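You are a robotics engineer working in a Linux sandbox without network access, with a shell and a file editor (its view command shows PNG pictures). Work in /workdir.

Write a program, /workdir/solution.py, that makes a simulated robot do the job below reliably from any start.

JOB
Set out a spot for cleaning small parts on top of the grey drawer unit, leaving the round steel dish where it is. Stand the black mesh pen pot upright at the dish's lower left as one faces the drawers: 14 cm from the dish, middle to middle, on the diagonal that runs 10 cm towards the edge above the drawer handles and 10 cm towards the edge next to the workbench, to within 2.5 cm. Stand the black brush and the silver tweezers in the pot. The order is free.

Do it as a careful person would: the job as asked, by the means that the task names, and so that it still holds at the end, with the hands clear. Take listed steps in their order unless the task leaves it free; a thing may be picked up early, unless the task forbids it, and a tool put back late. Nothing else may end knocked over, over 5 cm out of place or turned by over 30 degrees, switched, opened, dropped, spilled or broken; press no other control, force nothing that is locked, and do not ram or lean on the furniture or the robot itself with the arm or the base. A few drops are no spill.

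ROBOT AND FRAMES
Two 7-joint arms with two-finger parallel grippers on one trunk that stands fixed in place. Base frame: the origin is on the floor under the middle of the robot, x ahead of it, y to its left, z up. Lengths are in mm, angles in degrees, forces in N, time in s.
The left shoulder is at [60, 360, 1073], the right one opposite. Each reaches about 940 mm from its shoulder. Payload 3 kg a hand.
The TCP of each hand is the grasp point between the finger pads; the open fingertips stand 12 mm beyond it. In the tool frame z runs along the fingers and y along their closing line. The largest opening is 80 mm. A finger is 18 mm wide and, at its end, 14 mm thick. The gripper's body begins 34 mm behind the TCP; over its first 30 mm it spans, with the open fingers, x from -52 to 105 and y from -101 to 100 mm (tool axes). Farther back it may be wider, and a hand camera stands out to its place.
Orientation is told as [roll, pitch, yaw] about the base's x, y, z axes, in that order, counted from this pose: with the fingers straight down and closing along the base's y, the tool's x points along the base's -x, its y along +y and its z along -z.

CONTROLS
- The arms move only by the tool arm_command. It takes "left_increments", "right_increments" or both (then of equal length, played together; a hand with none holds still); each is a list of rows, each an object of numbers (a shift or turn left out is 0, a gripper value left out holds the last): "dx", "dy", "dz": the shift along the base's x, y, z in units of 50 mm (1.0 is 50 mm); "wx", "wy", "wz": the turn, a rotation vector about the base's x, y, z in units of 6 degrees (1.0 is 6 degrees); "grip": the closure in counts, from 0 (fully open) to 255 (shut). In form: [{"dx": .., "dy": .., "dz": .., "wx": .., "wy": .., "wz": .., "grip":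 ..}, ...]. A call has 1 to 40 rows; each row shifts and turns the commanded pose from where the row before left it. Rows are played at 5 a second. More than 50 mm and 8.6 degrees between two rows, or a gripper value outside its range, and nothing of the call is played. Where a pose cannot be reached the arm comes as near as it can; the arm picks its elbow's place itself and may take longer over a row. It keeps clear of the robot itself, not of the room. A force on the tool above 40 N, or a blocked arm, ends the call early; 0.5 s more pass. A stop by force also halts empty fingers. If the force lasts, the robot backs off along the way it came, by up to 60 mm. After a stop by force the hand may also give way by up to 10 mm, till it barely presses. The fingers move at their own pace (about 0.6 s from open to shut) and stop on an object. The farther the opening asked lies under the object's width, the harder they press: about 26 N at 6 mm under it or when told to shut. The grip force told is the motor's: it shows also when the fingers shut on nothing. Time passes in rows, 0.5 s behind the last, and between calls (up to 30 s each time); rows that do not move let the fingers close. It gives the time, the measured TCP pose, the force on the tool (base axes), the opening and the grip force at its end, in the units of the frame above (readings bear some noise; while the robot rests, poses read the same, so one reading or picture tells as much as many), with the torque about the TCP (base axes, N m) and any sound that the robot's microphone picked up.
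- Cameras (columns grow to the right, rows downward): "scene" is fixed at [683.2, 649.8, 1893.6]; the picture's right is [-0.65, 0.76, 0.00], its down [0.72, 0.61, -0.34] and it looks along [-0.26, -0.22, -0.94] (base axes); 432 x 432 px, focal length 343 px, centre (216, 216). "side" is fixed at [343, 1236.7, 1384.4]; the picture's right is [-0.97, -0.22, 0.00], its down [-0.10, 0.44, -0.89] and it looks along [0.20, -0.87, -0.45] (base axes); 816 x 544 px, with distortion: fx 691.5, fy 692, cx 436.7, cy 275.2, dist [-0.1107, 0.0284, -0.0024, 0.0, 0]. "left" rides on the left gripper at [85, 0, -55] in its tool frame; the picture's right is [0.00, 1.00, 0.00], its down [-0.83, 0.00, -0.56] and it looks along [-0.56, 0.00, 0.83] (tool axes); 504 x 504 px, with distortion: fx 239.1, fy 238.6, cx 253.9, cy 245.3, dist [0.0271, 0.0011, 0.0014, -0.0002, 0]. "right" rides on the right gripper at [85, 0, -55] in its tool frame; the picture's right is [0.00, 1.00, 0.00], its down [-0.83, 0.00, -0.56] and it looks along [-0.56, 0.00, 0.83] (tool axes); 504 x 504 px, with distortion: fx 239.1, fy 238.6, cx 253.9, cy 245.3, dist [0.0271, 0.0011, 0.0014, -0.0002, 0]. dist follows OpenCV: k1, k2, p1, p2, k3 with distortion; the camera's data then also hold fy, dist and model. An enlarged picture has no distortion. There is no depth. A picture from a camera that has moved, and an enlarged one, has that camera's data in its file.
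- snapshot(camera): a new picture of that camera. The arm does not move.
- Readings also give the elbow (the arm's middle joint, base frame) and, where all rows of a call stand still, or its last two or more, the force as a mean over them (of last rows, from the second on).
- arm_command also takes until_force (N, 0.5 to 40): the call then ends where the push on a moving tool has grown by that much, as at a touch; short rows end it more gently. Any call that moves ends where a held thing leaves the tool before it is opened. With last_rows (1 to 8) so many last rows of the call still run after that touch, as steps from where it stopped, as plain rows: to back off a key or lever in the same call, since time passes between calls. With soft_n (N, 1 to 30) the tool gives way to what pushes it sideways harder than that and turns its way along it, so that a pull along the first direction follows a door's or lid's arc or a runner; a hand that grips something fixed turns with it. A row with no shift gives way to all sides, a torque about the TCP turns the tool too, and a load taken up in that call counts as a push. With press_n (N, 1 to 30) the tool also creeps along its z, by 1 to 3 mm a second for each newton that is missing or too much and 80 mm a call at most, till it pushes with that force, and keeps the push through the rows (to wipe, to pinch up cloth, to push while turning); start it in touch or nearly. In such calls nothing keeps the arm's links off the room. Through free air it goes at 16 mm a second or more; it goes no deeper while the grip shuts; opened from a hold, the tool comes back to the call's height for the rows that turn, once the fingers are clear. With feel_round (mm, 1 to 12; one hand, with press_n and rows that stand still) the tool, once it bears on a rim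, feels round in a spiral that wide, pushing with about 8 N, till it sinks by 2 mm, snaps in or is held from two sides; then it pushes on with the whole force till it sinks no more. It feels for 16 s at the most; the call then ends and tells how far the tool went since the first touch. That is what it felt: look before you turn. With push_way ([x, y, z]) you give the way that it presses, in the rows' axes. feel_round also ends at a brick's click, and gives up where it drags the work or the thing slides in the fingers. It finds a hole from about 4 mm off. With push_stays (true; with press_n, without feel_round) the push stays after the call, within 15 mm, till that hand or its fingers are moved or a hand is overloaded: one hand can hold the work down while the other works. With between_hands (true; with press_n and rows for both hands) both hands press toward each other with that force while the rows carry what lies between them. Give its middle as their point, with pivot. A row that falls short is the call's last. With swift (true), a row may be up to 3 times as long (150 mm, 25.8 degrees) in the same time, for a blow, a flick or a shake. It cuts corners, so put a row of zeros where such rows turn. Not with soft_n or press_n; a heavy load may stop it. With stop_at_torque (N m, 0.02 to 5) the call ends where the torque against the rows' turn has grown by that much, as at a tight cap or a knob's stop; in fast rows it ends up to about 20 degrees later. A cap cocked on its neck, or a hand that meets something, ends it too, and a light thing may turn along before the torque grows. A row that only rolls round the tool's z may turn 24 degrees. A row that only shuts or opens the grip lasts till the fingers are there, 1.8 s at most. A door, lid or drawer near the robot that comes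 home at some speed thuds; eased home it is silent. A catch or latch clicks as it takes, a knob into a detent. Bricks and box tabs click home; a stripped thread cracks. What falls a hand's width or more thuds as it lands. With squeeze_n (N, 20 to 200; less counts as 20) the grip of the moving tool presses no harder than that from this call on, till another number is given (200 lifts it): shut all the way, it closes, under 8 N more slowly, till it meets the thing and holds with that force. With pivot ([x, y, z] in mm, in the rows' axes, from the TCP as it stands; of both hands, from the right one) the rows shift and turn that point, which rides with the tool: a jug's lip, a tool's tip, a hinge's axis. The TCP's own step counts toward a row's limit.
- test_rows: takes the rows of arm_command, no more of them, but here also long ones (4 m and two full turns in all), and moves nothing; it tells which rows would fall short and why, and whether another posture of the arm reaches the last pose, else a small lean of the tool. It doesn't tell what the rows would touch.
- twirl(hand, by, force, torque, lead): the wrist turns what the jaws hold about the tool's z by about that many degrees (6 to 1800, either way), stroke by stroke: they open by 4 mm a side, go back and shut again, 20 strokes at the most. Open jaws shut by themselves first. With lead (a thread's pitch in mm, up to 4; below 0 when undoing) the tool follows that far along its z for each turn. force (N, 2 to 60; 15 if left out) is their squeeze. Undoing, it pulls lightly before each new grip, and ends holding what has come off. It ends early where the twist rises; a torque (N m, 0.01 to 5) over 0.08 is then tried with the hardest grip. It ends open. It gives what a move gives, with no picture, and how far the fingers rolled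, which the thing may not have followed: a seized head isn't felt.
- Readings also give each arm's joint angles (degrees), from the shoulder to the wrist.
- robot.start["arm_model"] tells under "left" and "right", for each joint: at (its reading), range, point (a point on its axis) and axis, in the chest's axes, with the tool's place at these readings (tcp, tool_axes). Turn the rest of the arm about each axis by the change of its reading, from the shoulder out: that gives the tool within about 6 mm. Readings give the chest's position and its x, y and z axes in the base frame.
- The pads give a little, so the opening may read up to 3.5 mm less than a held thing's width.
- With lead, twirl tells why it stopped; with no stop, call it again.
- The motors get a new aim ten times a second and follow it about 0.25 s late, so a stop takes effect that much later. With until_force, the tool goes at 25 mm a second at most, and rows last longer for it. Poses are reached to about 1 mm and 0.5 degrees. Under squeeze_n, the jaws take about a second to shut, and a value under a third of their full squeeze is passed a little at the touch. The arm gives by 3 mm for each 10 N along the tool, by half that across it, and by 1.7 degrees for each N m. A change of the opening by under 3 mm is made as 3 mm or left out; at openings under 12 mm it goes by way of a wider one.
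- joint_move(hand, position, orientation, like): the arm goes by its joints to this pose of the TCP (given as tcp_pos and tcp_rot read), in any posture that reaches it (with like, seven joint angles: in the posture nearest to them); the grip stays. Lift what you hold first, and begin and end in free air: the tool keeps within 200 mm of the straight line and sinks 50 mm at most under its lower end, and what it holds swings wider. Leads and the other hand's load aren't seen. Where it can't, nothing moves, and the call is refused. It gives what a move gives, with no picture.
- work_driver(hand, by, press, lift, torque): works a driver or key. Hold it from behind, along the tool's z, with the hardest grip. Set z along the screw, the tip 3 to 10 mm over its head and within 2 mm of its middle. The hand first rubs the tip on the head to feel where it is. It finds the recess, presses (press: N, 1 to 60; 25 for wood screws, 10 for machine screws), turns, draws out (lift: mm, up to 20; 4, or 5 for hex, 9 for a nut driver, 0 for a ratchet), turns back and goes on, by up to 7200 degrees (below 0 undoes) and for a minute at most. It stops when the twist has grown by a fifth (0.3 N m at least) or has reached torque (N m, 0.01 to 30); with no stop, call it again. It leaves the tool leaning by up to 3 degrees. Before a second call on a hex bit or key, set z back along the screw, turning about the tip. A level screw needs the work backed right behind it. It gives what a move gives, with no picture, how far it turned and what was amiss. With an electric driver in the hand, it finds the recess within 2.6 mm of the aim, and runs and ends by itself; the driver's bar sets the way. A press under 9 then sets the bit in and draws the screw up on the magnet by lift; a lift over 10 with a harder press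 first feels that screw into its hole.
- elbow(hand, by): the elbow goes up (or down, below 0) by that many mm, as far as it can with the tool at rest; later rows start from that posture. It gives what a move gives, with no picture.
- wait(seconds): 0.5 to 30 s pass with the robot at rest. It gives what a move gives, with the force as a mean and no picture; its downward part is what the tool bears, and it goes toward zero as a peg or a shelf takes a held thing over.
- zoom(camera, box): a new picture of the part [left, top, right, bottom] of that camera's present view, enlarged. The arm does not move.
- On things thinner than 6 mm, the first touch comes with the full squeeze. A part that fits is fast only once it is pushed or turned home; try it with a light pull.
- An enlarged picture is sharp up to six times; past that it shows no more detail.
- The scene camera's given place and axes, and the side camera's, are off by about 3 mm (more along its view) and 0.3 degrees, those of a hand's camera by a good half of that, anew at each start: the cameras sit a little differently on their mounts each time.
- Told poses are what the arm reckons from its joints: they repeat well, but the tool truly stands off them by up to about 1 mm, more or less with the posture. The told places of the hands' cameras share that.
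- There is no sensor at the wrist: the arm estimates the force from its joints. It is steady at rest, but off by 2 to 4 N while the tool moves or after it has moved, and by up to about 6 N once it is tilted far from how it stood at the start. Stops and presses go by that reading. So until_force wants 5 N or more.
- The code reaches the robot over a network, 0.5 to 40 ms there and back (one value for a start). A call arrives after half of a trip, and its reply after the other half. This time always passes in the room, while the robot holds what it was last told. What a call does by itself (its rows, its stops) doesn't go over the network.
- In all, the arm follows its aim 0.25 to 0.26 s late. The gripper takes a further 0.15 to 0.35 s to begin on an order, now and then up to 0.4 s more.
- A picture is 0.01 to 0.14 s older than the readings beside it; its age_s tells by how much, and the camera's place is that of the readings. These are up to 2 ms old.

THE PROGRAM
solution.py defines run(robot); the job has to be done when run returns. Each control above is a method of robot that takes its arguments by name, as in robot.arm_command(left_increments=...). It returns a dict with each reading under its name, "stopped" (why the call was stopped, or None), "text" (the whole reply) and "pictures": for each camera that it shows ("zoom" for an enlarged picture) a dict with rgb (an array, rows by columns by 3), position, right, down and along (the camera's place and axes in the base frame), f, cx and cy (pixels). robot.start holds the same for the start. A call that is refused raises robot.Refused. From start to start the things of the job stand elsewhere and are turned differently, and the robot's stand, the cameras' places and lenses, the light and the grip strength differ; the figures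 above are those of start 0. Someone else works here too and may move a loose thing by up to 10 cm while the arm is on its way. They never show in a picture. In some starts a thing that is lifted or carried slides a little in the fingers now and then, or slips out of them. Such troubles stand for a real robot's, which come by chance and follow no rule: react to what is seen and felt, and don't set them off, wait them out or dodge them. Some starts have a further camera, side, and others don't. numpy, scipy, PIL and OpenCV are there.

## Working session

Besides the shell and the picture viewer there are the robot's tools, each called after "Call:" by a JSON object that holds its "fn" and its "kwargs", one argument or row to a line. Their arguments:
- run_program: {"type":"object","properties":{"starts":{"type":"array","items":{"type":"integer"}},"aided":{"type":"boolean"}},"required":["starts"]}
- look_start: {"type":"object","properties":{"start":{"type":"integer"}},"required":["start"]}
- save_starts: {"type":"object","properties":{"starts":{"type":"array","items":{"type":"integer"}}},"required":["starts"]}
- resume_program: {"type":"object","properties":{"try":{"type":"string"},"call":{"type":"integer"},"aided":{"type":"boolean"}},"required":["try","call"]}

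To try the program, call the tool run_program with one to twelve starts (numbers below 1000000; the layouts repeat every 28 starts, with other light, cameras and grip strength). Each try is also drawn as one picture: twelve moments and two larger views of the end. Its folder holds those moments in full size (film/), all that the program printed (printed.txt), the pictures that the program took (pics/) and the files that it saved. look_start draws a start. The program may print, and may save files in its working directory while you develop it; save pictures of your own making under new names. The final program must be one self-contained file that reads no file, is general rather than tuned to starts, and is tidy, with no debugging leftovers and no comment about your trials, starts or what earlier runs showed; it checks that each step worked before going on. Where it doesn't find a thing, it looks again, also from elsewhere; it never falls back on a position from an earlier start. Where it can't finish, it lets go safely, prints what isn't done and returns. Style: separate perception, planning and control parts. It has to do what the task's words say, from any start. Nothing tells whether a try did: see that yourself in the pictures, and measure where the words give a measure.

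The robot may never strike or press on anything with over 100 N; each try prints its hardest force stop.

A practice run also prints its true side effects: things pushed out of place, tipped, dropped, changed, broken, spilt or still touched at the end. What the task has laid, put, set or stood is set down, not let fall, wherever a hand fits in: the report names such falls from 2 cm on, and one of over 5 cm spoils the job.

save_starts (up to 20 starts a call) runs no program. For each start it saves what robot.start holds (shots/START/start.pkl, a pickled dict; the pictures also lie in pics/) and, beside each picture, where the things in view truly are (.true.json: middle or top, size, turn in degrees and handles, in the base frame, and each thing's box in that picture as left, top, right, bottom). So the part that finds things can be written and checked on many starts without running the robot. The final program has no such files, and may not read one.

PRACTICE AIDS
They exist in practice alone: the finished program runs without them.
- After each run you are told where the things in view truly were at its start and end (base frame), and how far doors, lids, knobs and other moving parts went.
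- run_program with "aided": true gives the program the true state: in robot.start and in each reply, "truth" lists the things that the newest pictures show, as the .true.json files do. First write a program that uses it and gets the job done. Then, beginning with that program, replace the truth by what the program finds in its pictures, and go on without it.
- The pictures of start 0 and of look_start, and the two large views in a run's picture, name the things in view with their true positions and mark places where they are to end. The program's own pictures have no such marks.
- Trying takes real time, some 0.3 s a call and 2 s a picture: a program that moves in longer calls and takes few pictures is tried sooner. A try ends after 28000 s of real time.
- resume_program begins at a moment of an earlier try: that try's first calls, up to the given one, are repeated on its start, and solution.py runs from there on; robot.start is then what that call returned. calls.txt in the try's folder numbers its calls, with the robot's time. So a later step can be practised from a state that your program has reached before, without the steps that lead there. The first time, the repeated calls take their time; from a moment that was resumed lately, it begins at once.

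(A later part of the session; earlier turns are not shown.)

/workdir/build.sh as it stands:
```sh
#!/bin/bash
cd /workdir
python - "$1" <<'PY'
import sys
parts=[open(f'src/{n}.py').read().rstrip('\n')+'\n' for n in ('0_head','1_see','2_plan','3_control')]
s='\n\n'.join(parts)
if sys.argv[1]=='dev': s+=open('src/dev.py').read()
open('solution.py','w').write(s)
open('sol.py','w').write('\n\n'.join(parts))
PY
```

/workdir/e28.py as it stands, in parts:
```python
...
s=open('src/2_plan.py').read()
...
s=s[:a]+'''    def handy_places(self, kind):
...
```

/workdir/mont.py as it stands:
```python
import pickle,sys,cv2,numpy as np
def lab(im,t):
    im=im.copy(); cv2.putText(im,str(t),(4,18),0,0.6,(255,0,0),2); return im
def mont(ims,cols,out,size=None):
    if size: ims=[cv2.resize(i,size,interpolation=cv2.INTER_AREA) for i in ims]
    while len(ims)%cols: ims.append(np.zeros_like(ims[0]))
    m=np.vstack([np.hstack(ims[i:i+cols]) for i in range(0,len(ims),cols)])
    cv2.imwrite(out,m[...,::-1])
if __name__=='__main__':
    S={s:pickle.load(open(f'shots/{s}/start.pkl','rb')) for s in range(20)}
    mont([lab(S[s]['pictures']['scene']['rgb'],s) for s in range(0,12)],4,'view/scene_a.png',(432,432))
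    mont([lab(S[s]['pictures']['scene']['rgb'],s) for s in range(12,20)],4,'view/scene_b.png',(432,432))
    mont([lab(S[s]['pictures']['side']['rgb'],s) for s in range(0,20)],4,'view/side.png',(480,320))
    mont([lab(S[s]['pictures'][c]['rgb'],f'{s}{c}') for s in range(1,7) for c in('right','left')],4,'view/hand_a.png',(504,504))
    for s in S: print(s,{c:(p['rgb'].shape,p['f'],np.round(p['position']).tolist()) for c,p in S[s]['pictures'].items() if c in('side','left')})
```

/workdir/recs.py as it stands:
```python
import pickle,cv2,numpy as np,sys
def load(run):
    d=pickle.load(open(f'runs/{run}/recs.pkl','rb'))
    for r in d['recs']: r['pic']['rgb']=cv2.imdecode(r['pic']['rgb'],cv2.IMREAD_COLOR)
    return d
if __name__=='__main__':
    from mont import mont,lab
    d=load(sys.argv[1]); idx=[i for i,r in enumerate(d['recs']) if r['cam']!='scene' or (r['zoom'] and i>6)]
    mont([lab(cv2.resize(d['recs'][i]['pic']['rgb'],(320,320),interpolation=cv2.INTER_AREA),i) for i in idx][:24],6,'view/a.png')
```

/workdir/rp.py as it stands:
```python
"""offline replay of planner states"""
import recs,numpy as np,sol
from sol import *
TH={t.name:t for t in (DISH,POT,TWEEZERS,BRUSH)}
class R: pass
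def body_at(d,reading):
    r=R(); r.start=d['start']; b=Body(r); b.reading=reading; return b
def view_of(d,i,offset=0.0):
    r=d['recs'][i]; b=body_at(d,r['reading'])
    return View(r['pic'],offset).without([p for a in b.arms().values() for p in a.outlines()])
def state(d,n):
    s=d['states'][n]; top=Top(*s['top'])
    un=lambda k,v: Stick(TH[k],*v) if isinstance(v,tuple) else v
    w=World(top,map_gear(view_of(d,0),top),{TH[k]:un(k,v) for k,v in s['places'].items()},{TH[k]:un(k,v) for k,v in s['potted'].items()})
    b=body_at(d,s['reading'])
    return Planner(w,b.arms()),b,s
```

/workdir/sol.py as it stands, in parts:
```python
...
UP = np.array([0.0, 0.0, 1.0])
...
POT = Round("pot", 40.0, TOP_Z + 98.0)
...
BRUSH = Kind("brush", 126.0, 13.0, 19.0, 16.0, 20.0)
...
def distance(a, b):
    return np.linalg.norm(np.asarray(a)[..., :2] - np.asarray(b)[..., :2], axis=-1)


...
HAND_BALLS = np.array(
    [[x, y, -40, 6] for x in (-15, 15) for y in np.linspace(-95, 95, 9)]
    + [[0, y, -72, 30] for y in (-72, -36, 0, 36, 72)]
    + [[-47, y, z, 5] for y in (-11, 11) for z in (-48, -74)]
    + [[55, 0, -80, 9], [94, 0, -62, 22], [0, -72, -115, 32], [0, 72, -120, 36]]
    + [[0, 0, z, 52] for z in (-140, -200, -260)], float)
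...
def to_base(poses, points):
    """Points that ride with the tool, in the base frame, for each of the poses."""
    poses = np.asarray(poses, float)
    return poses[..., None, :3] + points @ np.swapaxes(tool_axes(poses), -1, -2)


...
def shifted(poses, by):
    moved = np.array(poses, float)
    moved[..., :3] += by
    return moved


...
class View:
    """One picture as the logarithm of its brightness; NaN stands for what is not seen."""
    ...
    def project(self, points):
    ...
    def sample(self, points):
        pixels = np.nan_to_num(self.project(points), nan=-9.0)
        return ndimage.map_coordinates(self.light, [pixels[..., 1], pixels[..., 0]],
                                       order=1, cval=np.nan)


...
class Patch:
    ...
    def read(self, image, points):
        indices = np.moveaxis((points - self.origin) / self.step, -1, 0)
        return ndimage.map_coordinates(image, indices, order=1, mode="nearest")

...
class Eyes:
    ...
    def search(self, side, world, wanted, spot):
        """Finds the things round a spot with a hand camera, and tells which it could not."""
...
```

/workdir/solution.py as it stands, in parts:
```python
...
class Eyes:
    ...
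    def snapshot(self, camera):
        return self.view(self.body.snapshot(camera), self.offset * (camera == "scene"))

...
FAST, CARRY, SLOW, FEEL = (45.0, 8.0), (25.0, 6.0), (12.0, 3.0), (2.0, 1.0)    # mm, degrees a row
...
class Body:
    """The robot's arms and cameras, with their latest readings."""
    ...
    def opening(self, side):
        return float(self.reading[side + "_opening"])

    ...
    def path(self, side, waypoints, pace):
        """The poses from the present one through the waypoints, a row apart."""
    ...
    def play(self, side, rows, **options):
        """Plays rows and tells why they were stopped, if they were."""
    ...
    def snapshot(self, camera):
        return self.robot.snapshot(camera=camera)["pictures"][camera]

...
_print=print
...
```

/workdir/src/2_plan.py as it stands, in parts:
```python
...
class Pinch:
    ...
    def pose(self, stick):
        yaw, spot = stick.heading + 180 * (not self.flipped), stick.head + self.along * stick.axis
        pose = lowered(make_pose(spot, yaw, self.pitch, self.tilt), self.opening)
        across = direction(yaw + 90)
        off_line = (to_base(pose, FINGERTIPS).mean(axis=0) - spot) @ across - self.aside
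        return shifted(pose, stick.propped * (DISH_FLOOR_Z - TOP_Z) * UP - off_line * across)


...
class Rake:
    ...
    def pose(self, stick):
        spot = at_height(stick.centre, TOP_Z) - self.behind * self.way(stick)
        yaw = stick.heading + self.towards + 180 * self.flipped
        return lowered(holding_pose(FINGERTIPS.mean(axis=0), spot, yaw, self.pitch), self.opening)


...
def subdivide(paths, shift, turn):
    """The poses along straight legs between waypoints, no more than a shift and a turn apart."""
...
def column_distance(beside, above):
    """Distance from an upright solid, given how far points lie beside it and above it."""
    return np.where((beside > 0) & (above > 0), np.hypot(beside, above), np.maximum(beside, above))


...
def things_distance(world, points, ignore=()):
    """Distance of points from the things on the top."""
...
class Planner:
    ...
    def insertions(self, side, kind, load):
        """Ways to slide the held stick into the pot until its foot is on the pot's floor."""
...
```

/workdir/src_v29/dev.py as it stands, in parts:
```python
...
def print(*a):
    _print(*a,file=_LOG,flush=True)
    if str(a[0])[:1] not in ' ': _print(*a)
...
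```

```bash
cd /workdir && cat sh2.py; python sh2.py 030_start224 61 62 65; sed -n '266,300p' runs/030_start224/log.txt | cut -c1-200; cat runs/030_start224/calls.txt | sed -n '125,150p'; ls runs/030_start224 runs/030_start224/film
```

```text
import sys,cv2,numpy as np,recs,functools
from mont import mont,lab
load=functools.cache(recs.load); ims=[]
for a in sys.argv[1:]:
    if '_' in a: run=a; continue
    ims.append((f'{run[9:]}#{a}',load(run)['recs'][int(a)]['pic']['rgb']))
S=480 if len(ims)<=6 else 370
mont([lab(cv2.resize(im,(S,S),interpolation=cv2.INTER_AREA),n) for n,im in ims],min(len(ims),3 if len(ims)<=6 else 4),'view/a.png')
  pic#74 left
   brush near [609.0, 654.0] r30: c=[610.8, 655.4] h=145.0 s=0.84
 t=213.1 l n=3  pose=[648.3, 628.7, 838.7, -35.2, -0.2, 29.9] q=[-33, 46, 19, 85, -38, 75, -34] F=[-0.6, -0.6, -2.4] open=36.1  
  pic#75 left
   brush near [611.0, 655.0] r30: c=[613.5, 653.1] h=144.9 s=0.83
 t=216.2 l n=12 UF pose=[652.6, 626.1, 816.8, -35.2, 0.2, 30.1] q=[-32, 49, 18, 84, -39, 74, -33] F=[1.6, -1.1, -3.1] open=36.1  
  pic#76 left
   brush near [614.0, 653.0] r30: c=[613.4, 652.8] h=145.0 s=0.83
 t=217.7 l n=1  pose=[652.5, 626.1, 816.8, -35.2, 0.2, 30.1] q=[-32, 49, 18, 84, -39, 74, -33] F=[1.4, -1.2, -3.1] open=11.8  
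 plans S24 73 [('l', 2.94), ('l', 3.02), ('l', 3.08), ('l', 3.1)] -> ([0], None) cpu 58.8
 t=219.7 l n=3  pose=[652.7, 626.2, 842.3, -35.2, 0.2, 30.1] q=[-32, 46, 18, 85, -38, 75, -34] F=[0.1, -1.5, -3.6] open=11.8  
 t=225.0 l n=24  pose=[404.5, 361.3, 1020.5, -119.8, -0.2, -42.2] q=[-50, -16, 33, 141, 34, 89, -152] F=[1.1, 0.1, -0.4] open=11.8  
  pic#77 left
   pot near [427.0, 367.0] r10: [427.1, 369.8] s=0.93
 t=225.8 l n=1  pose=[405.8, 363.7, 1021.4, -120.3, 0.0, -41.5] q=[-50, -16, 33, 141, 33, 89, -153] F=[0.3, -1.1, -0.8] open=11.8  
 t=230.5 l n=21 UF pose=[411.6, 372.3, 920.5, -120.3, 0.2, -42.0] q=[-49, 0, 34, 144, 30, 72, -155] F=[0.9, 0.5, -1.4] open=11.8  
 t=231.6 l n=1  pose=[411.6, 372.3, 920.6, -120.3, 0.2, -42.0] q=[-49, 0, 34, 144, 30, 72, -155] F=[0.9, 0.5, -1.3] open=19.7  
 t=232.7 l n=3  pose=[429.0, 400.6, 977.7, -120.2, 0.2, -42.0] q=[-50, -4, 31, 138, 28, 82, -154] F=[-1.0, -1.2, -2.3] open=19.7  
 STEP survey []
 plans S25 24 [('l', 0.32), ('l', 0.52), ('l', 0.73), ('l', 0.82)] -> ([0], None) cpu 58.9
 t=237.3 l n=20  pose=[329.9, 381.1, 1381.0, 0.1, 0.1, -0.1] q=[-82, -57, 27, 105, 28, 125, -50] F=[0.0, -0.9, -3.0] open=19.7  
  pic#78 scene zoom
   dish near [524.0, 274.0] r30: [524.1, 274.8] s=0.76
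  pic#79 scene zoom
   pot near [427.0, 370.0] r30: [426.1, 366.8] s=0.77
   mouth change 1200.25
  pic#80 scene zoom
   brush near [342.0, 437.0] r135: c=[451.5, 330.2] h=5.1 s=0.12
  pic#81 scene zoom
   brush near [342.0, 612.0] r135: c=[235.8, 622.0] h=88.7 s=0.21
  pic#82 scene zoom
   brush near [342.0, 262.0] r135: c=[452.1, 330.2] h=5.0 s=0.13
  pic#83 scene zoom
   brush near [542.0, 437.0] r135: c=[462.1, 317.3] h=85.2 s=0.12
  pic#84 scene zoom
125 158.2 s arm_command
126 158.2 s snapshot
127 159.4 s arm_command
128 160.5 s test_rows
129 161.6 s arm_command
130 166.9 s arm_command
131 166.9 s snapshot
132 173.1 s arm_command
133 174.7 s arm_command
134 176.2 s arm_command
135 177.5 s arm_command
136 179.0 s arm_command
137 180.1 s arm_command
138 180.2 s test_rows
139 184.9 s arm_command
140 184.9 s zoom
141 184.9 s zoom
142 185.0 s zoom
143 185.1 s zoom
144 187.2 s test_rows
145 189.8 s arm_command
146 189.8 s snapshot
147 190.7 s arm_command
148 190.7 s snapshot
149 194.9 s arm_command
150 194.9 s snapshot
runs/030_start224:
calls.txt
film
film.png
log.txt
pics
printed.txt
recs.pkl
solution.py

runs/030_start224/film:
00_0s.png
01_13s.png
02_34s.png
03_45s.png
04_66s.png
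05_87s.png
06_109s.png
07_133s.png
08_158s.png
09_176s.png
10_208s.png
11_241s.png
```

View /workdir/view/a.png

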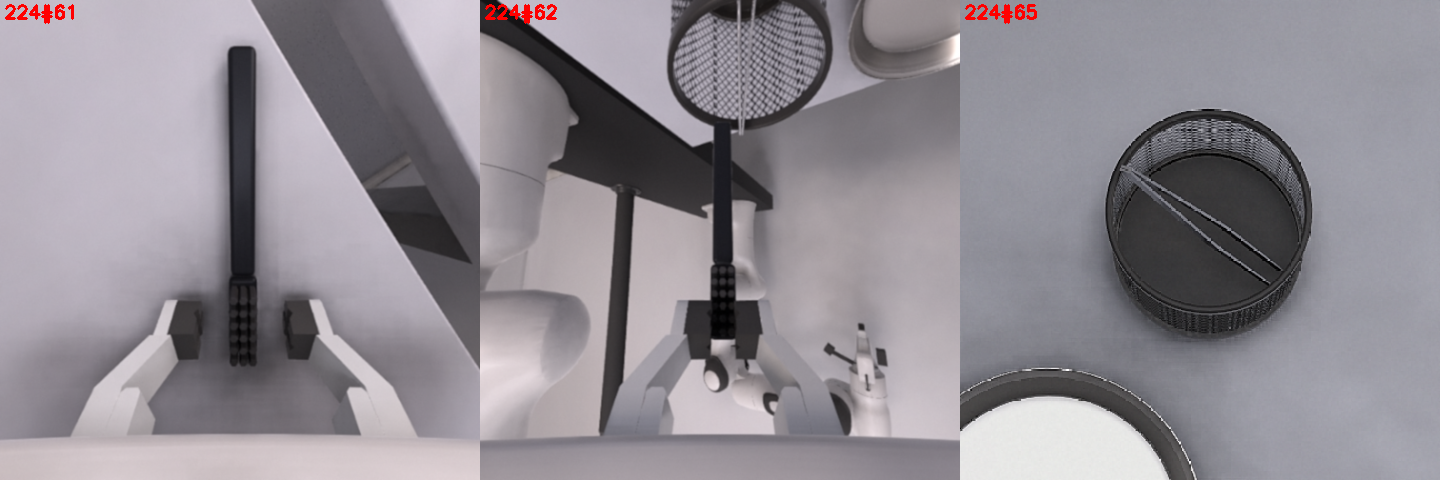

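```bash
cd /workdir && cat > t63.py <<'E'
from rp import *
d=recs.load('030_start224'); P,b,s=state(d,18)
pl=P.insertions('left',BRUSH,s['load'])[0]
W=np.vstack([pl.route,pl.work[1]])
print(W.round(1).tolist()); print(s['load'][[0,-1]].round(1).tolist()); print(P.world.pot,[ (x.head.round(),x.foot.round()) for x in P.world.standing])
for p in subdivide(np.vstack([shifted(b.pose('left'),25*UP),W]),25,6):
    pts=to_base(p,s['load'][:,:3]); print(p.round(),pts[-1].round(),things_distance(P.world,pts,(BRUSH,)).min().round(),(things_distance(P.world,to_base(p,HAND_BALLS[:,:3]),(BRUSH,))-HAND_BALLS[:,3]).min().round())
E
python t63.py; cat src/resume.py; cat stands.out
```

```text
[[655.3, 623.2, 860.0, -35.1, 0.3, 25.2], [571.8, 539.5, 922.2, -63.4, 0.2, 1.2], [488.4, 455.9, 984.4, -91.7, 0.1, -22.8], [404.9, 372.2, 1046.6, -120.0, 0.0, -46.8], [404.9, 372.2, 1046.6, -120.0, 0.0, -46.8], [404.9, 372.2, 1020.6, -120.0, 0.0, -46.8]]
[[-20.7, -0.2, 5.6, 6.5], [93.3, -0.0, 59.3, 6.5]]
[426.58424221 377.80224662] [(array([408., 345., 904.]), array([443., 406., 807.]))]
[655. 623. 860. -35.   0.  25.] [566. 686. 846.] 292.0 196.0
[643. 611. 869. -39.   0.  22.] [559. 680. 848.] 278.0 178.0
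[631. 599. 878. -43.   0.  18.] [553. 673. 851.] 262.0 162.0
[620. 587. 887. -47.   0.  15.] [548. 665. 853.] 244.0 145.0
[608. 575. 896. -51.   0.  11.] [543. 656. 856.] 226.0 129.0
[596. 563. 904. -55.   0.   8.] [539. 646. 859.] 207.0 116.0
[584. 551. 913. -59.   0.   5.] [534. 636. 862.] 189.0 106.0
[572. 540. 922. -63.   0.   1.] [530. 624. 865.] 171.0 100.0
[560. 528. 931. -67.   0.  -2.] [525. 612. 868.] 155.0 97.0
[548. 516. 940. -72.   0.  -6.] [521. 598. 872.] 139.0 98.0
[536. 504. 949. -76.   0.  -9.] [516. 584. 876.] 125.0 102.0
[524. 492. 958. -80.   0. -13.] [510. 569. 880.] 114.0 108.0
[512. 480. 967. -84.   0. -16.] [504. 553. 884.] 104.0 115.0
[500. 468. 975. -88.   0. -19.] [498. 536. 889.] 96.0 123.0
[488. 456. 984. -92.   0. -23.] [490. 519. 894.] 87.0 130.0
[476. 444. 993. -96.   0. -26.] [482. 501. 899.] 77.0 133.0
[ 465.  432. 1002. -100.    0.  -30.] [473. 483. 904.] 66.0 136.0
[ 453.  420. 1011. -104.    0.  -33.] [464. 465. 910.] 53.0 139.0
[ 441.  408. 1020. -108.    0.  -37.] [453. 446. 917.] 38.0 135.0
[ 429.  396. 1029. -112.    0.  -40.] [441. 427. 923.] 28.0 126.0
[ 417.  384. 1038. -116.    0.  -43.] [429. 409. 931.] 33.0 119.0
[ 405.  372. 1047. -120.    0.  -47.] [415. 390. 938.] 44.0 112.0
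[ 405.  372. 1047. -120.    0.  -47.] [415. 390. 938.] 44.0 112.0
[ 405.  372. 1034. -120.    0.  -47.] [415. 390. 925.] 33.0 101.0
[ 405.  372. 1021. -120.    0.  -47.] [415. 390. 912.] 24.0 89.0

_R=run
def run(robot):
    robot.start=dict(robot.start); robot.start['pictures']=dict(robot.start.get('pictures') or {})
    for c in ('scene','left','right'): robot.start['pictures'][c]=robot.snapshot(camera=c)['pictures'][c]
    _R(robot)
```

```bash
cd /workdir && ./build.sh dev && cat >> solution.py <<'E'

def run(robot):
    st=dict(robot.start); robot.start=st
    b=Body(robot)
    def tr(r,tag):
        T=r.get('truth') or []
        _print(tag,np.round(b.pose('left')).tolist(),b.opening('left'),[(x['name'][-5:],np.round(x.get('centre',x.get('middle',[0]))).tolist()) for x in T if x['name'][-3:] in('pot','ush','ers')])
    W=[[655.3, 623.2, 860.0, -35.1, 0.3, 25.2], [571.8, 539.5, 922.2, -63.4, 0.2, 1.2], [488.4, 455.9, 984.4, -91.7, 0.1, -22.8], [404.9, 372.2, 1046.6, -120.0, 0.0, -46.8], [404.9, 372.2, 1046.6, -120.0, 0.0, -46.8], [404.9, 372.2, 1020.6, -120.0, 0.0, -46.8]]
    r=robot.snapshot(camera='left'); tr(r,'now')
    r=robot.snapshot(camera='scene'); tr(r,'now')
    if b.pose('left')[0]<600: return
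    rows=b.rows(b.path('left',W,CARRY))
    for a,z in ((0,15),(15,17),(17,18),(18,19),(19,20),(20,21),(21,24)):
        b.play('left',rows[a:z]); tr(robot.snapshot(camera='left'),z)
E
```

```text
(no output)
```

Call:
{"fn": "resume_program", "kwargs": {
  "try": "030_start224",
  "call": 129,
  "aided": true
}}

```text
start 224: the program ran to its end; ended at 170 s after 16 calls; force stops 0; side effects: brush is still touched; picture: runs/031_start224/film.png
truly, at the start (base frame, mm): pen pot middle [346.0, 257.0, 849.0], turned 73.0 degrees; top of the drawer unit top [540.0, 440.0, 800.0], turned 180.0 degrees; antistatic brush middle [625.0, 664.0, 809.0], turned -28.0 degrees; tweezers middle [375.0, 520.0, 803.0], turned 117.0 degrees; steel parts dish middle [525.0, 277.0, 815.0], turned 180.0 degrees; top drawer middle [475.0, 440.0, 693.0], slid to 0.0 (shut 0.0, open 475.0)
truly, at the end (base frame, mm): pen pot middle [410.0, 354.0, 849.0], turned 77.0 degrees; top of the drawer unit top [540.0, 440.0, 800.0], turned 180.0 degrees; antistatic brush middle [394.0, 352.0, 966.0], turned 60.0 degrees; tweezers middle [410.0, 352.0, 855.0], turned 58.0 degrees; steel parts dish middle [525.0, 277.0, 815.0], turned 180.0 degrees; top drawer middle [475.0, 440.0, 693.0], slid to 0.0 (shut 0.0, open 475.0)
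truly, parts that move: top drawer slides from 0 (shut) to 475 (open) mm: 0 at the start, 0 to 0 on the way, 0 at the end; second drawer slides from 0 (shut) to 475 (open) mm: 0 at the start, 0 to 0 on the way, 0 at the end; third drawer slides from 0 (shut) to 475 (open) mm: 0 at the start, 0 to 0 on the way, 0 at the end
now [655.0, 623.0, 842.0, -35.0, 0.0, 25.0] 11.5 [('n pot', [426.0, 378.0, 849.0]), ('brush', [617.0, 650.0, 835.0]), ('ezers', [426.0, 377.0, 855.0])]
now [655.0, 623.0, 842.0, -35.0, 0.0, 25.0] 11.5 [('n pot', [426.0, 378.0, 849.0]), ('brush', [617.0, 650.0, 834.0]), ('ezers', [426.0, 377.0, 855.0])]
15 [490.0, 456.0, 984.0, -92.0, 0.0, -23.0] 11.5 [('n pot', [426.0, 378.0, 849.0]), ('brush', [490.0, 457.0, 927.0]), ('ezers', [426.0, 377.0, 855.0])]
17 [465.0, 432.0, 1002.0, -100.0, 0.0, -30.0] 11.5 [('n pot', [426.0, 378.0, 849.0]), ('brush', [465.0, 426.0, 944.0]), ('ezers', [426.0, 377.0, 855.0])]
18 [453.0, 420.0, 1011.0, -104.0, 0.0, -34.0] 11.5 [('n pot', [421.0, 371.0, 849.0]), ('brush', [451.0, 411.0, 953.0]), ('ezers', [421.0, 370.0, 855.0])]
19 [441.0, 408.0, 1020.0, -108.0, 0.0, -37.0] 11.5 [('n pot', [410.0, 354.0, 849.0]), ('brush', [438.0, 396.0, 962.0]), ('ezers', [410.0, 352.0, 855.0])]
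20 [429.0, 396.0, 1029.0, -112.0, 0.0, -40.0] 11.5 [('n pot', [410.0, 354.0, 849.0]), ('brush', [424.0, 381.0, 972.0]), ('ezers', [410.0, 352.0, 855.0])]
21 [418.0, 384.0, 1038.0, -116.0, -0.0, -44.0] 11.5 [('n pot', [410.0, 354.0, 849.0]), ('brush', [409.0, 367.0, 982.0]), ('ezers', [410.0, 352.0, 855.0])]
24 [405.0, 372.0, 1021.0, -120.0, -0.0, -47.0] 11.5 [('n pot', [410.0, 354.0, 849.0]), ('brush', [394.0, 352.0, 966.0]), ('ezers', [410.0, 352.0, 855.0])]
```

```bash
cd /workdir && cat stands.out; cat recs.py; ls runs/*/recs.pkl | wc -l; cat > t64.py <<'E'
import glob,re,pickle,recs,numpy as np,os
out=[]
for f in sorted(glob.glob('runs/*/recs.pkl')):
    run=f.split('/')[1]; L=open(f'runs/{run}/log.txt').read().split('\n'); kind=None; d=None; S=None
    for i,l in enumerate(L):
        m=re.search(r"STEP stand_in_pot \['(\w+)'",l)
        if m: kind=m[1]
        m=re.search(r"plans S(\d+)",l)
        if m: S=int(m[1])
        if re.search(r'pot near .* r10:',l) and 'pic#' in L[i-1]:
            n=int(re.search(r'pic#(\d+)',L[i-1])[1]); d=d or recs.load(run)
            prev=[int(x) for x in re.findall(r'pic#(\d+)',' '.join(L[:i-1]))][-1]
            st=d['states'][S] if d.get('states') and S is not None else None
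            out.append(dict(run=run,n=n,kind=kind,rec=d['recs'][n],prev=d['recs'][prev],state=st,start=d['start']))
pickle.dump(out,open('gates.pkl','wb')); print(len(out),sum(o['state'] is not None and o['state'].get('load') is not None for o in out))
E
python t64.py
```

```text
((540, 440), 180) (16, 0) FAIL 639 NOPOT
((540, 390), 180) (1, 1) FAIL 546 NOPOT
((540, 390), 180) (3, 1) FAIL 458 NOPOT
((540, 390), 180) (7, 1) FAIL 476 raket raket raket potl potl potl potl potl laybl INbl
((540, 390), 180) (17, 1) FAIL 657 NOPOT
((540, 490), 180) (16, 6) FAIL 653 NOPOT
((760, -70), 135) (11, 7) FAIL 843 NOPOT
Counter({(3, 'OK'): 10, (5, 'OK'): 10, (2, 'OK'): 8, (4, 'OK'): 8, (0, 'OK'): 7, (6, 'OK'): 7, (1, 'OK'): 6, (7, 'OK'): 6, (1, 'FAIL'): 4, (7, 'skip'): 3, (0, 'skip'): 2, (2, 'skip'): 2, (4, 'skip'): 2, (6, 'skip'): 2, (0, 'FAIL'): 1, (6, 'FAIL'): 1, (7, 'FAIL'): 1})

real	11m9.955s
user	14m40.685s
sys	1m11.901s
import pickle,cv2,numpy as np,sys
def load(run):
    d=pickle.load(open(f'runs/{run}/recs.pkl','rb'))
    for r in d['recs']: r['pic']['rgb']=cv2.imdecode(r['pic']['rgb'],cv2.IMREAD_COLOR)
    return d
if __name__=='__main__':
    from mont import mont,lab
    d=load(sys.argv[1]); idx=[i for i,r in enumerate(d['recs']) if r['cam']!='scene' or (r['zoom'] and i>6)]
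    mont([lab(cv2.resize(d['recs'][i]['pic']['rgb'],(320,320),interpolation=cv2.INTER_AREA),i) for i in idx][:24],6,'view/a.png')
136Traceback (most recent call last):
  File "/workdir/t64.py", line 4, in <module>
    run=f.split('/')[1]; L=open(f'runs/{run}/log.txt').read().split('\n'); kind=None; d=None; S=None
                           ~~~~^^^^^^^^^^^^^^^^^^^^^^^
FileNotFoundError: [Errno 2] No such file or directory: 'runs/003_start1/log.txt'
```

```bash
cd /workdir && sed -i "s#^    run=f.split('/')\[1\]; L=#    run=f.split('/')[1]\n    if not os.path.exists(f'runs/{run}/log.txt'): continue\n    L=#" t64.py && python t64.py && cat > t65.py <<'E'
import pickle,cv2,numpy as np,sys
from mont import mont,lab
G=pickle.load(open('gates.pkl','rb'))
for kind in ('brush','tweezers'):
    g=[(i,o) for i,o in enumerate(G) if o['kind']==kind]
    print(kind,len(g))
    ims=[]
    for i,o in g:
        im=o['rec']['pic']['rgb'][0:360,220:290].copy()
        im=np.ascontiguousarray(im[...,::1]); ims.append(lab(cv2.resize(im,(56,288),interpolation=cv2.INTER_AREA),str(i)))
    mont(ims,30,f'view/{kind}.png')
E
python t65.py; cat mont.py
```

```text
224 221
brush 113
tweezers 111
import pickle,sys,cv2,numpy as np
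def lab(im,t):
    im=im.copy(); cv2.putText(im,str(t),(4,18),0,0.6,(255,0,0),2); return im
def mont(ims,cols,out,size=None):
    if size: ims=[cv2.resize(i,size,interpolation=cv2.INTER_AREA) for i in ims]
    while len(ims)%cols: ims.append(np.zeros_like(ims[0]))
    m=np.vstack([np.hstack(ims[i:i+cols]) for i in range(0,len(ims),cols)])
    cv2.imwrite(out,m[...,::-1])
if __name__=='__main__':
    S={s:pickle.load(open(f'shots/{s}/start.pkl','rb')) for s in range(20)}
    mont([lab(S[s]['pictures']['scene']['rgb'],s) for s in range(0,12)],4,'view/scene_a.png',(432,432))
    mont([lab(S[s]['pictures']['scene']['rgb'],s) for s in range(12,20)],4,'view/scene_b.png',(432,432))
    mont([lab(S[s]['pictures']['side']['rgb'],s) for s in range(0,20)],4,'view/side.png',(480,320))
    mont([lab(S[s]['pictures'][c]['rgb'],f'{s}{c}') for s in range(1,7) for c in('right','left')],4,'view/hand_a.png',(504,504))
    for s in S: print(s,{c:(p['rgb'].shape,p['f'],np.round(p['position']).tolist()) for c,p in S[s]['pictures'].items() if c in('side','left')})
```

View /workdir/view/brush.png

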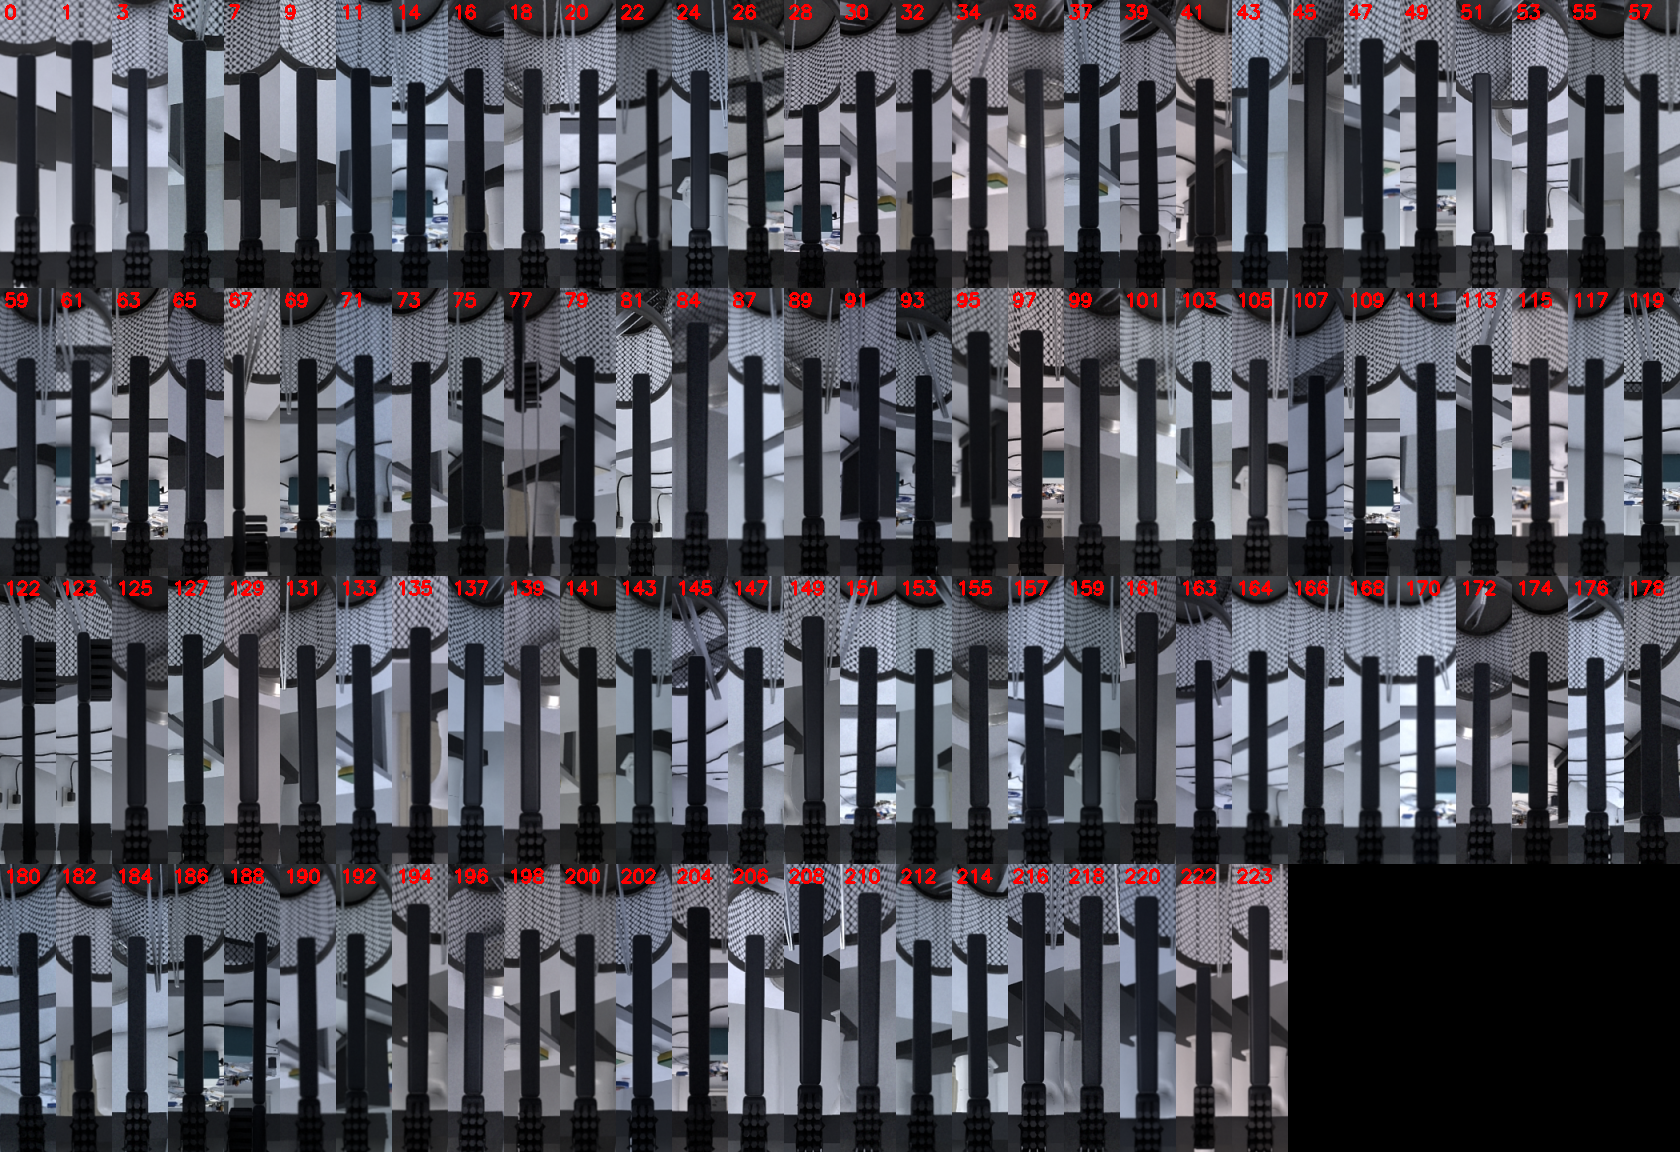

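View /workdir/view/tweezers.png

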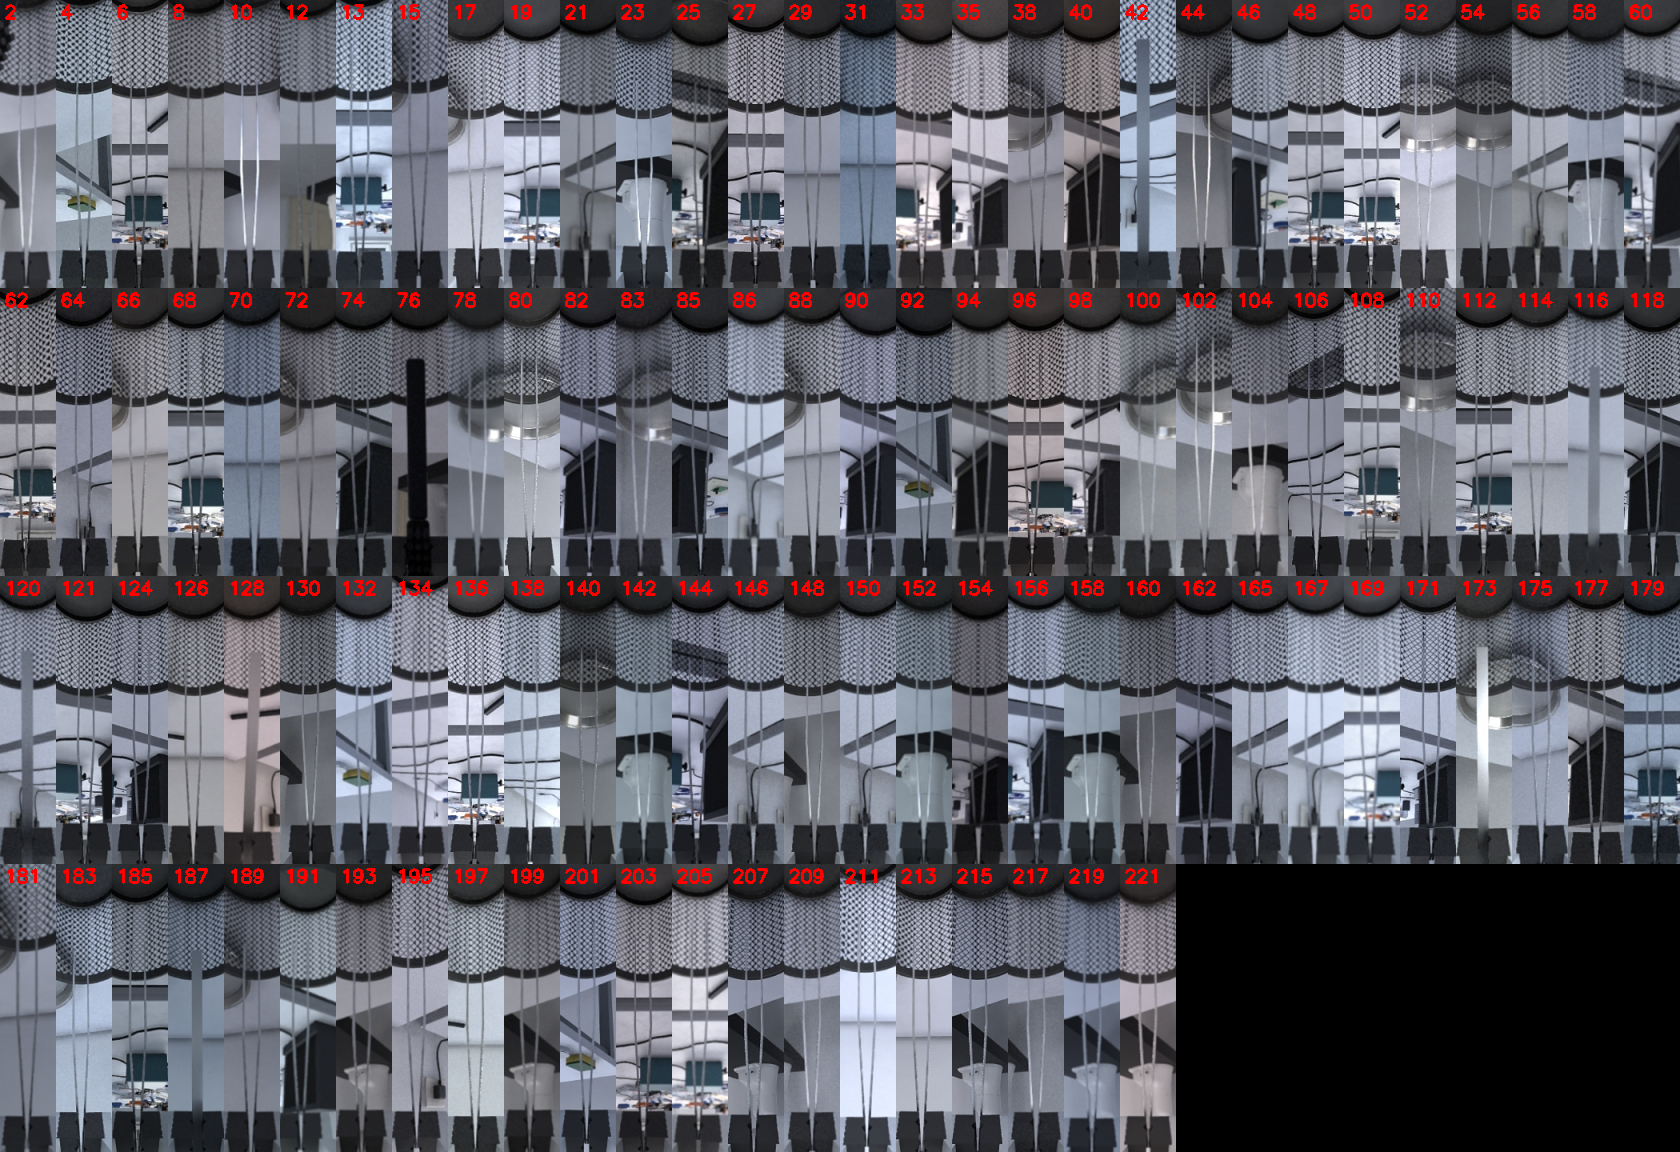

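```bash
cd /workdir && cat > t66.py <<'E'
from rp import *
import pickle
G=pickle.load(open('gates.pkl','rb'))
res=[]
for i,o in enumerate(G):
    st=o['state']
    if o['kind']!='brush' or st is None or st.get('load') is None: continue
    b=body_at(o,o['rec']['reading']); side=o['rec']['cam']; v=View(o['rec']['pic']); pose=b.pose(side)
    load=st['load']; foot=v.project(to_base(pose,load[-1:,:3]))[0]
    c=int(round(foot[0])); col=v.light[:,c-4:c+5].mean(axis=1)
    ref=np.median(col[150:220]); r=150
    while r>0 and col[r]<ref+0.35: r-=1
    res.append((i,o['run'],round(foot[1]),r,r-round(foot[1]),b.opening(side),o['prev']['reading'][side+'_opening']))
d=np.array([r[4] for r in res]); print(np.percentile(d,[5,25,50,75,95]))
for r in res:
    if abs(r[4]-np.median(d))>9: print(r)
E
python t66.py
```

```text
[-53.5  -4.5   0.    2.   13. ]
(14, '007_start1', 86, 103, 17, 11.8, 36.5)
(22, '007_start6', 86, 0, -86, 18.4, 35.9)
(28, '007_start9', 102, 130, 28, 11.5, 36.1)
(34, '009_start15', 86, 97, 11, 12.2, 35.6)
(37, '009_start17', 67, 80, 13, 12.2, 36.0)
(41, '009_start19', 85, 98, 13, 12.2, 35.9)
(45, '011_start28', 52, 24, -28, 11.5, 36.2)
(51, '011_start31', 86, 0, -86, 12.2, 35.9)
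(67, '011_start39', 74, 0, -74, 18.3, 36.1)
(77, '012_start44', 85, 0, -85, 2.4, 35.8)
(79, '012_start45', 71, 85, 14, 12.0, 35.7)
(109, '014_start65', 84, 0, -84, 18.1, 36.0)
(122, '018_start71', 89, 74, -15, 6.3, 36.5)
(123, '018_start71', 86, 70, -16, 6.3, 36.1)
(135, '019_start86', 50, 64, 14, 11.8, 36.1)
(168, '024_start62', 88, 101, 13, 11.5, 36.5)
(170, '025_start62', 88, 99, 11, 11.5, 36.0)
(188, '026_start97', 88, 0, -88, 18.5, 35.9)
(198, '029_start101', 68, 81, 13, 12.2, 36.2)
(208, '029_start140', 56, 23, -33, 11.7, 36.1)
(210, '029_start168', 51, 35, -16, 12.0, 36.5)
(212, '030_start116', 85, 95, 10, 12.2, 36.5)
(216, '030_start140', 54, 35, -19, 11.7, 35.6)
(218, '030_start168', 53, 39, -14, 11.8, 36.2)
(220, '030_start196', 50, 40, -10, 12.2, 35.8)
(222, '030_start224', 54, 124, 70, 10.1, 35.9)
(223, '030_start224', 70, 52, -18, 11.8, 36.1)
```

```bash
cd /workdir && cat > t67.py <<'E'
from rp import *
import pickle,sys
G=pickle.load(open('gates.pkl','rb'))
def stat(v,pose,load,a,b):
    foot=load[-1,:3]; axis=(foot-load[0,:3]); axis/=np.linalg.norm(axis)
    al=np.arange(a,b,0.4); ac=np.arange(-20,20.1,0.4)
    pts=(foot*[1,0,1]-al[:,None,None]*axis*[1,0,1]+ac[:,None]*np.array([0,1.,0])).reshape(-1,3)
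    L=v.sample(to_base(pose,pts)).reshape(len(al),-1)
    t=np.nanmean(np.abs(L[2:]-L[:-2]),axis=0)
    return t[np.abs(ac)<10].min(),np.median(t)
res=[]
for i,o in enumerate(G):
    st=o['state']
    if st is None or st.get('load') is None: continue
    b=body_at(o,o['rec']['reading']); side=o['rec']['cam']; v=View(o['rec']['pic']); pose=b.pose(side)
    res.append((i,o['kind']=='brush',*stat(v,pose,st['load'],9,18),*stat(v,pose,st['load'],-16,-7)))
res=np.array(res,float)
np.set_printoptions(precision=3,suppress=True,linewidth=160)
for k in (1,0):
    r=res[res[:,1]==k]; p=r[:,2]/r[:,3]; a=r[:,4]/r[:,5]
    print('kind',k,'present',np.nanpercentile(p,[0,25,50,75,90,97,100]),'absent',np.nanpercentile(a,[0,3,10,25,50,75,100]))
    print(r[np.argsort(-p)[:8]])
E
python t67.py 2>&1 | grep -v Warn
```

```text
kind 1 present [0.05  0.108 0.145 0.221 0.309 0.593 0.756] absent [0.027 0.043 0.055 0.132 0.242 0.363 0.562]
[[  3.      1.      0.018   0.024   0.038   0.18 ]
 [  5.      1.      0.009   0.013   0.015   0.311]
 [ 28.      1.      0.185   0.288   0.083   0.288]
 [  7.      1.      0.005   0.008   0.076   0.274]
 [210.      1.      0.036   0.067   0.089   0.201]
 [  9.      1.      0.004   0.007   0.063   0.23 ]
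 [178.      1.      0.04    0.087   0.106   0.221]
 [107.      1.      0.024   0.054   0.056   0.155]]
kind 0 present [0.024 0.067 0.1   0.137 0.184 0.559 0.844] absent [0.061 0.097 0.131 0.162 0.213 0.29  0.497]
[[12.     0.     0.042  0.05   0.042  0.146]
 [10.     0.     0.004  0.006  0.049  0.2  ]
 [ 8.     0.     0.006  0.01   0.036  0.203]
 [ 6.     0.     0.006  0.01   0.095  0.243]
 [ 4.     0.     0.005  0.009  0.05   0.339]
 [94.     0.     0.047  0.182  0.03   0.142]
 [76.     0.     0.05   0.208  0.025  0.154]
 [21.     0.     0.049  0.23   0.021  0.159]]
```

```bash
cd /workdir && cat > t68.py <<'E'
from rp import *
import pickle,sys
G=pickle.load(open('gates.pkl','rb'))
def stat(v,pose,load,a,b,aside=0):
    foot=load[-1,:3]; axis=(foot-load[0,:3]); axis/=np.linalg.norm(axis)
    al=np.arange(a,b,0.5); ac=np.arange(-11,11.1,0.5)+aside
    pts=(foot*[1,0,1]-al[:,None,None]*axis*[1,0,1]+ac[:,None]*np.array([0,1.,0])).reshape(-1,3)
    L=v.sample(to_base(pose,pts)).reshape(len(al),-1)
    g=np.median(L[:,2:]-L[:,:-2],axis=0)
    return min(g.max(),-g.min())
res=[]
for i,o in enumerate(G):
    st=o['state']
    if st is None or st.get('load') is None or i<14: continue
    b=body_at(o,o['rec']['reading']); side=o['rec']['cam']; v=View(o['rec']['pic']); pose=b.pose(side)
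    res.append((i,o['kind']=='brush',stat(v,pose,st['load'],33,42),stat(v,pose,st['load'],33,42,25),stat(v,pose,st['load'],33,42,-25)))
res=np.array(res,float)
np.set_printoptions(precision=3,suppress=True,linewidth=160)
for k in (1,0):
    r=res[res[:,1]==k]
    print('kind',k,'present',np.nanpercentile(r[:,2],[0,2,5,10,25,50,75]),'absent',np.nanpercentile(r[:,3:],[25,50,75,85,90,95,100]))
    print(r[np.argsort(r[:,2])[:6]])
E
python t68.py 2>&1 | grep -v Warn
```

```text
kind 1 present [0.227 0.427 0.561 0.78  1.051 1.254 1.413] absent [0.005 0.008 0.013 0.02  0.028 0.057 0.464]
[[220.      1.      0.227   0.009   0.012]
 [ 77.      1.      0.327   0.009   0.009]
 [222.      1.      0.425   0.007   0.011]
 [194.      1.      0.439   0.008   0.019]
 [216.      1.      0.478   0.008   0.016]
 [208.      1.      0.553   0.017   0.013]]
kind 0 present [0.047 0.084 0.1   0.136 0.204 0.269 0.337] absent [0.005 0.008 0.013 0.016 0.019 0.03  0.112]
[[ 96.      0.      0.047   0.008   0.008]
 [ 25.      0.      0.082   0.112   0.019]
 [158.      0.      0.084   0.007   0.003]
 [ 58.      0.      0.085   0.007   0.005]
 [ 78.      0.      0.088   0.034   0.003]
 [193.      0.      0.097   0.009   0.007]]
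```

```bash
cd /workdir && cat > t69.py <<'E'
from rp import *
import pickle,sys,multiprocessing as mp,time
G=[o for o in pickle.load(open('gates.pkl','rb')) if o['state'] is not None and o['state'].get('load') is not None and o['run']>='019']
def one(i):
    o=G[i]; d=recs.load(o['run']); n=next(k for k,s in enumerate(d['states']) if s['reading']['time']==o['state']['reading']['time'])
    P,b,s=state(d,n); side=o['rec']['cam']; t=time.time(); pl=P.insertions(side,TH[o['kind']],s['load'])
    if not pl: return (i,np.nan,np.nan,np.nan,np.nan)
    poses=subdivide(np.vstack([b.pose(side),pl[0].route]),10,5); reach=np.linalg.norm(s['load'][:,:3],axis=1).max()+10
    gap=column_distance(distance(poses,P.world.pot)-POT.radius,poses[:,2]-reach-POT.rim_z).min()
    return i,gap,pl[0].cost,time.time()-t,poses[:,2].mean()
if __name__=='__main__':
    with mp.Pool() as pool: r=np.array(pool.map(one,range(0,len(G),2)))
    np.set_printoptions(precision=2,suppress=True,linewidth=160)
    print(len(r),np.isnan(r[:,1]).sum()); print(np.nanpercentile(r[:,1:],[0,10,25,50,75,90,100],axis=0).T)
E
./build.sh dev; time python t69.py
```

```text
50 0
[[-18.67  -7.75  -2.68   0.95   5.1   13.96  27.91]
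 [  0.95   0.99   1.24   2.55   3.37   3.7    4.85]
 [  0.53   0.58   0.61   0.72   0.82   0.92   1.35]
 [939.54 940.67 941.63 943.43 945.93 946.65 980.98]]
real	0m29.214s
user	0m47.696s
sys	0m4.548s
```

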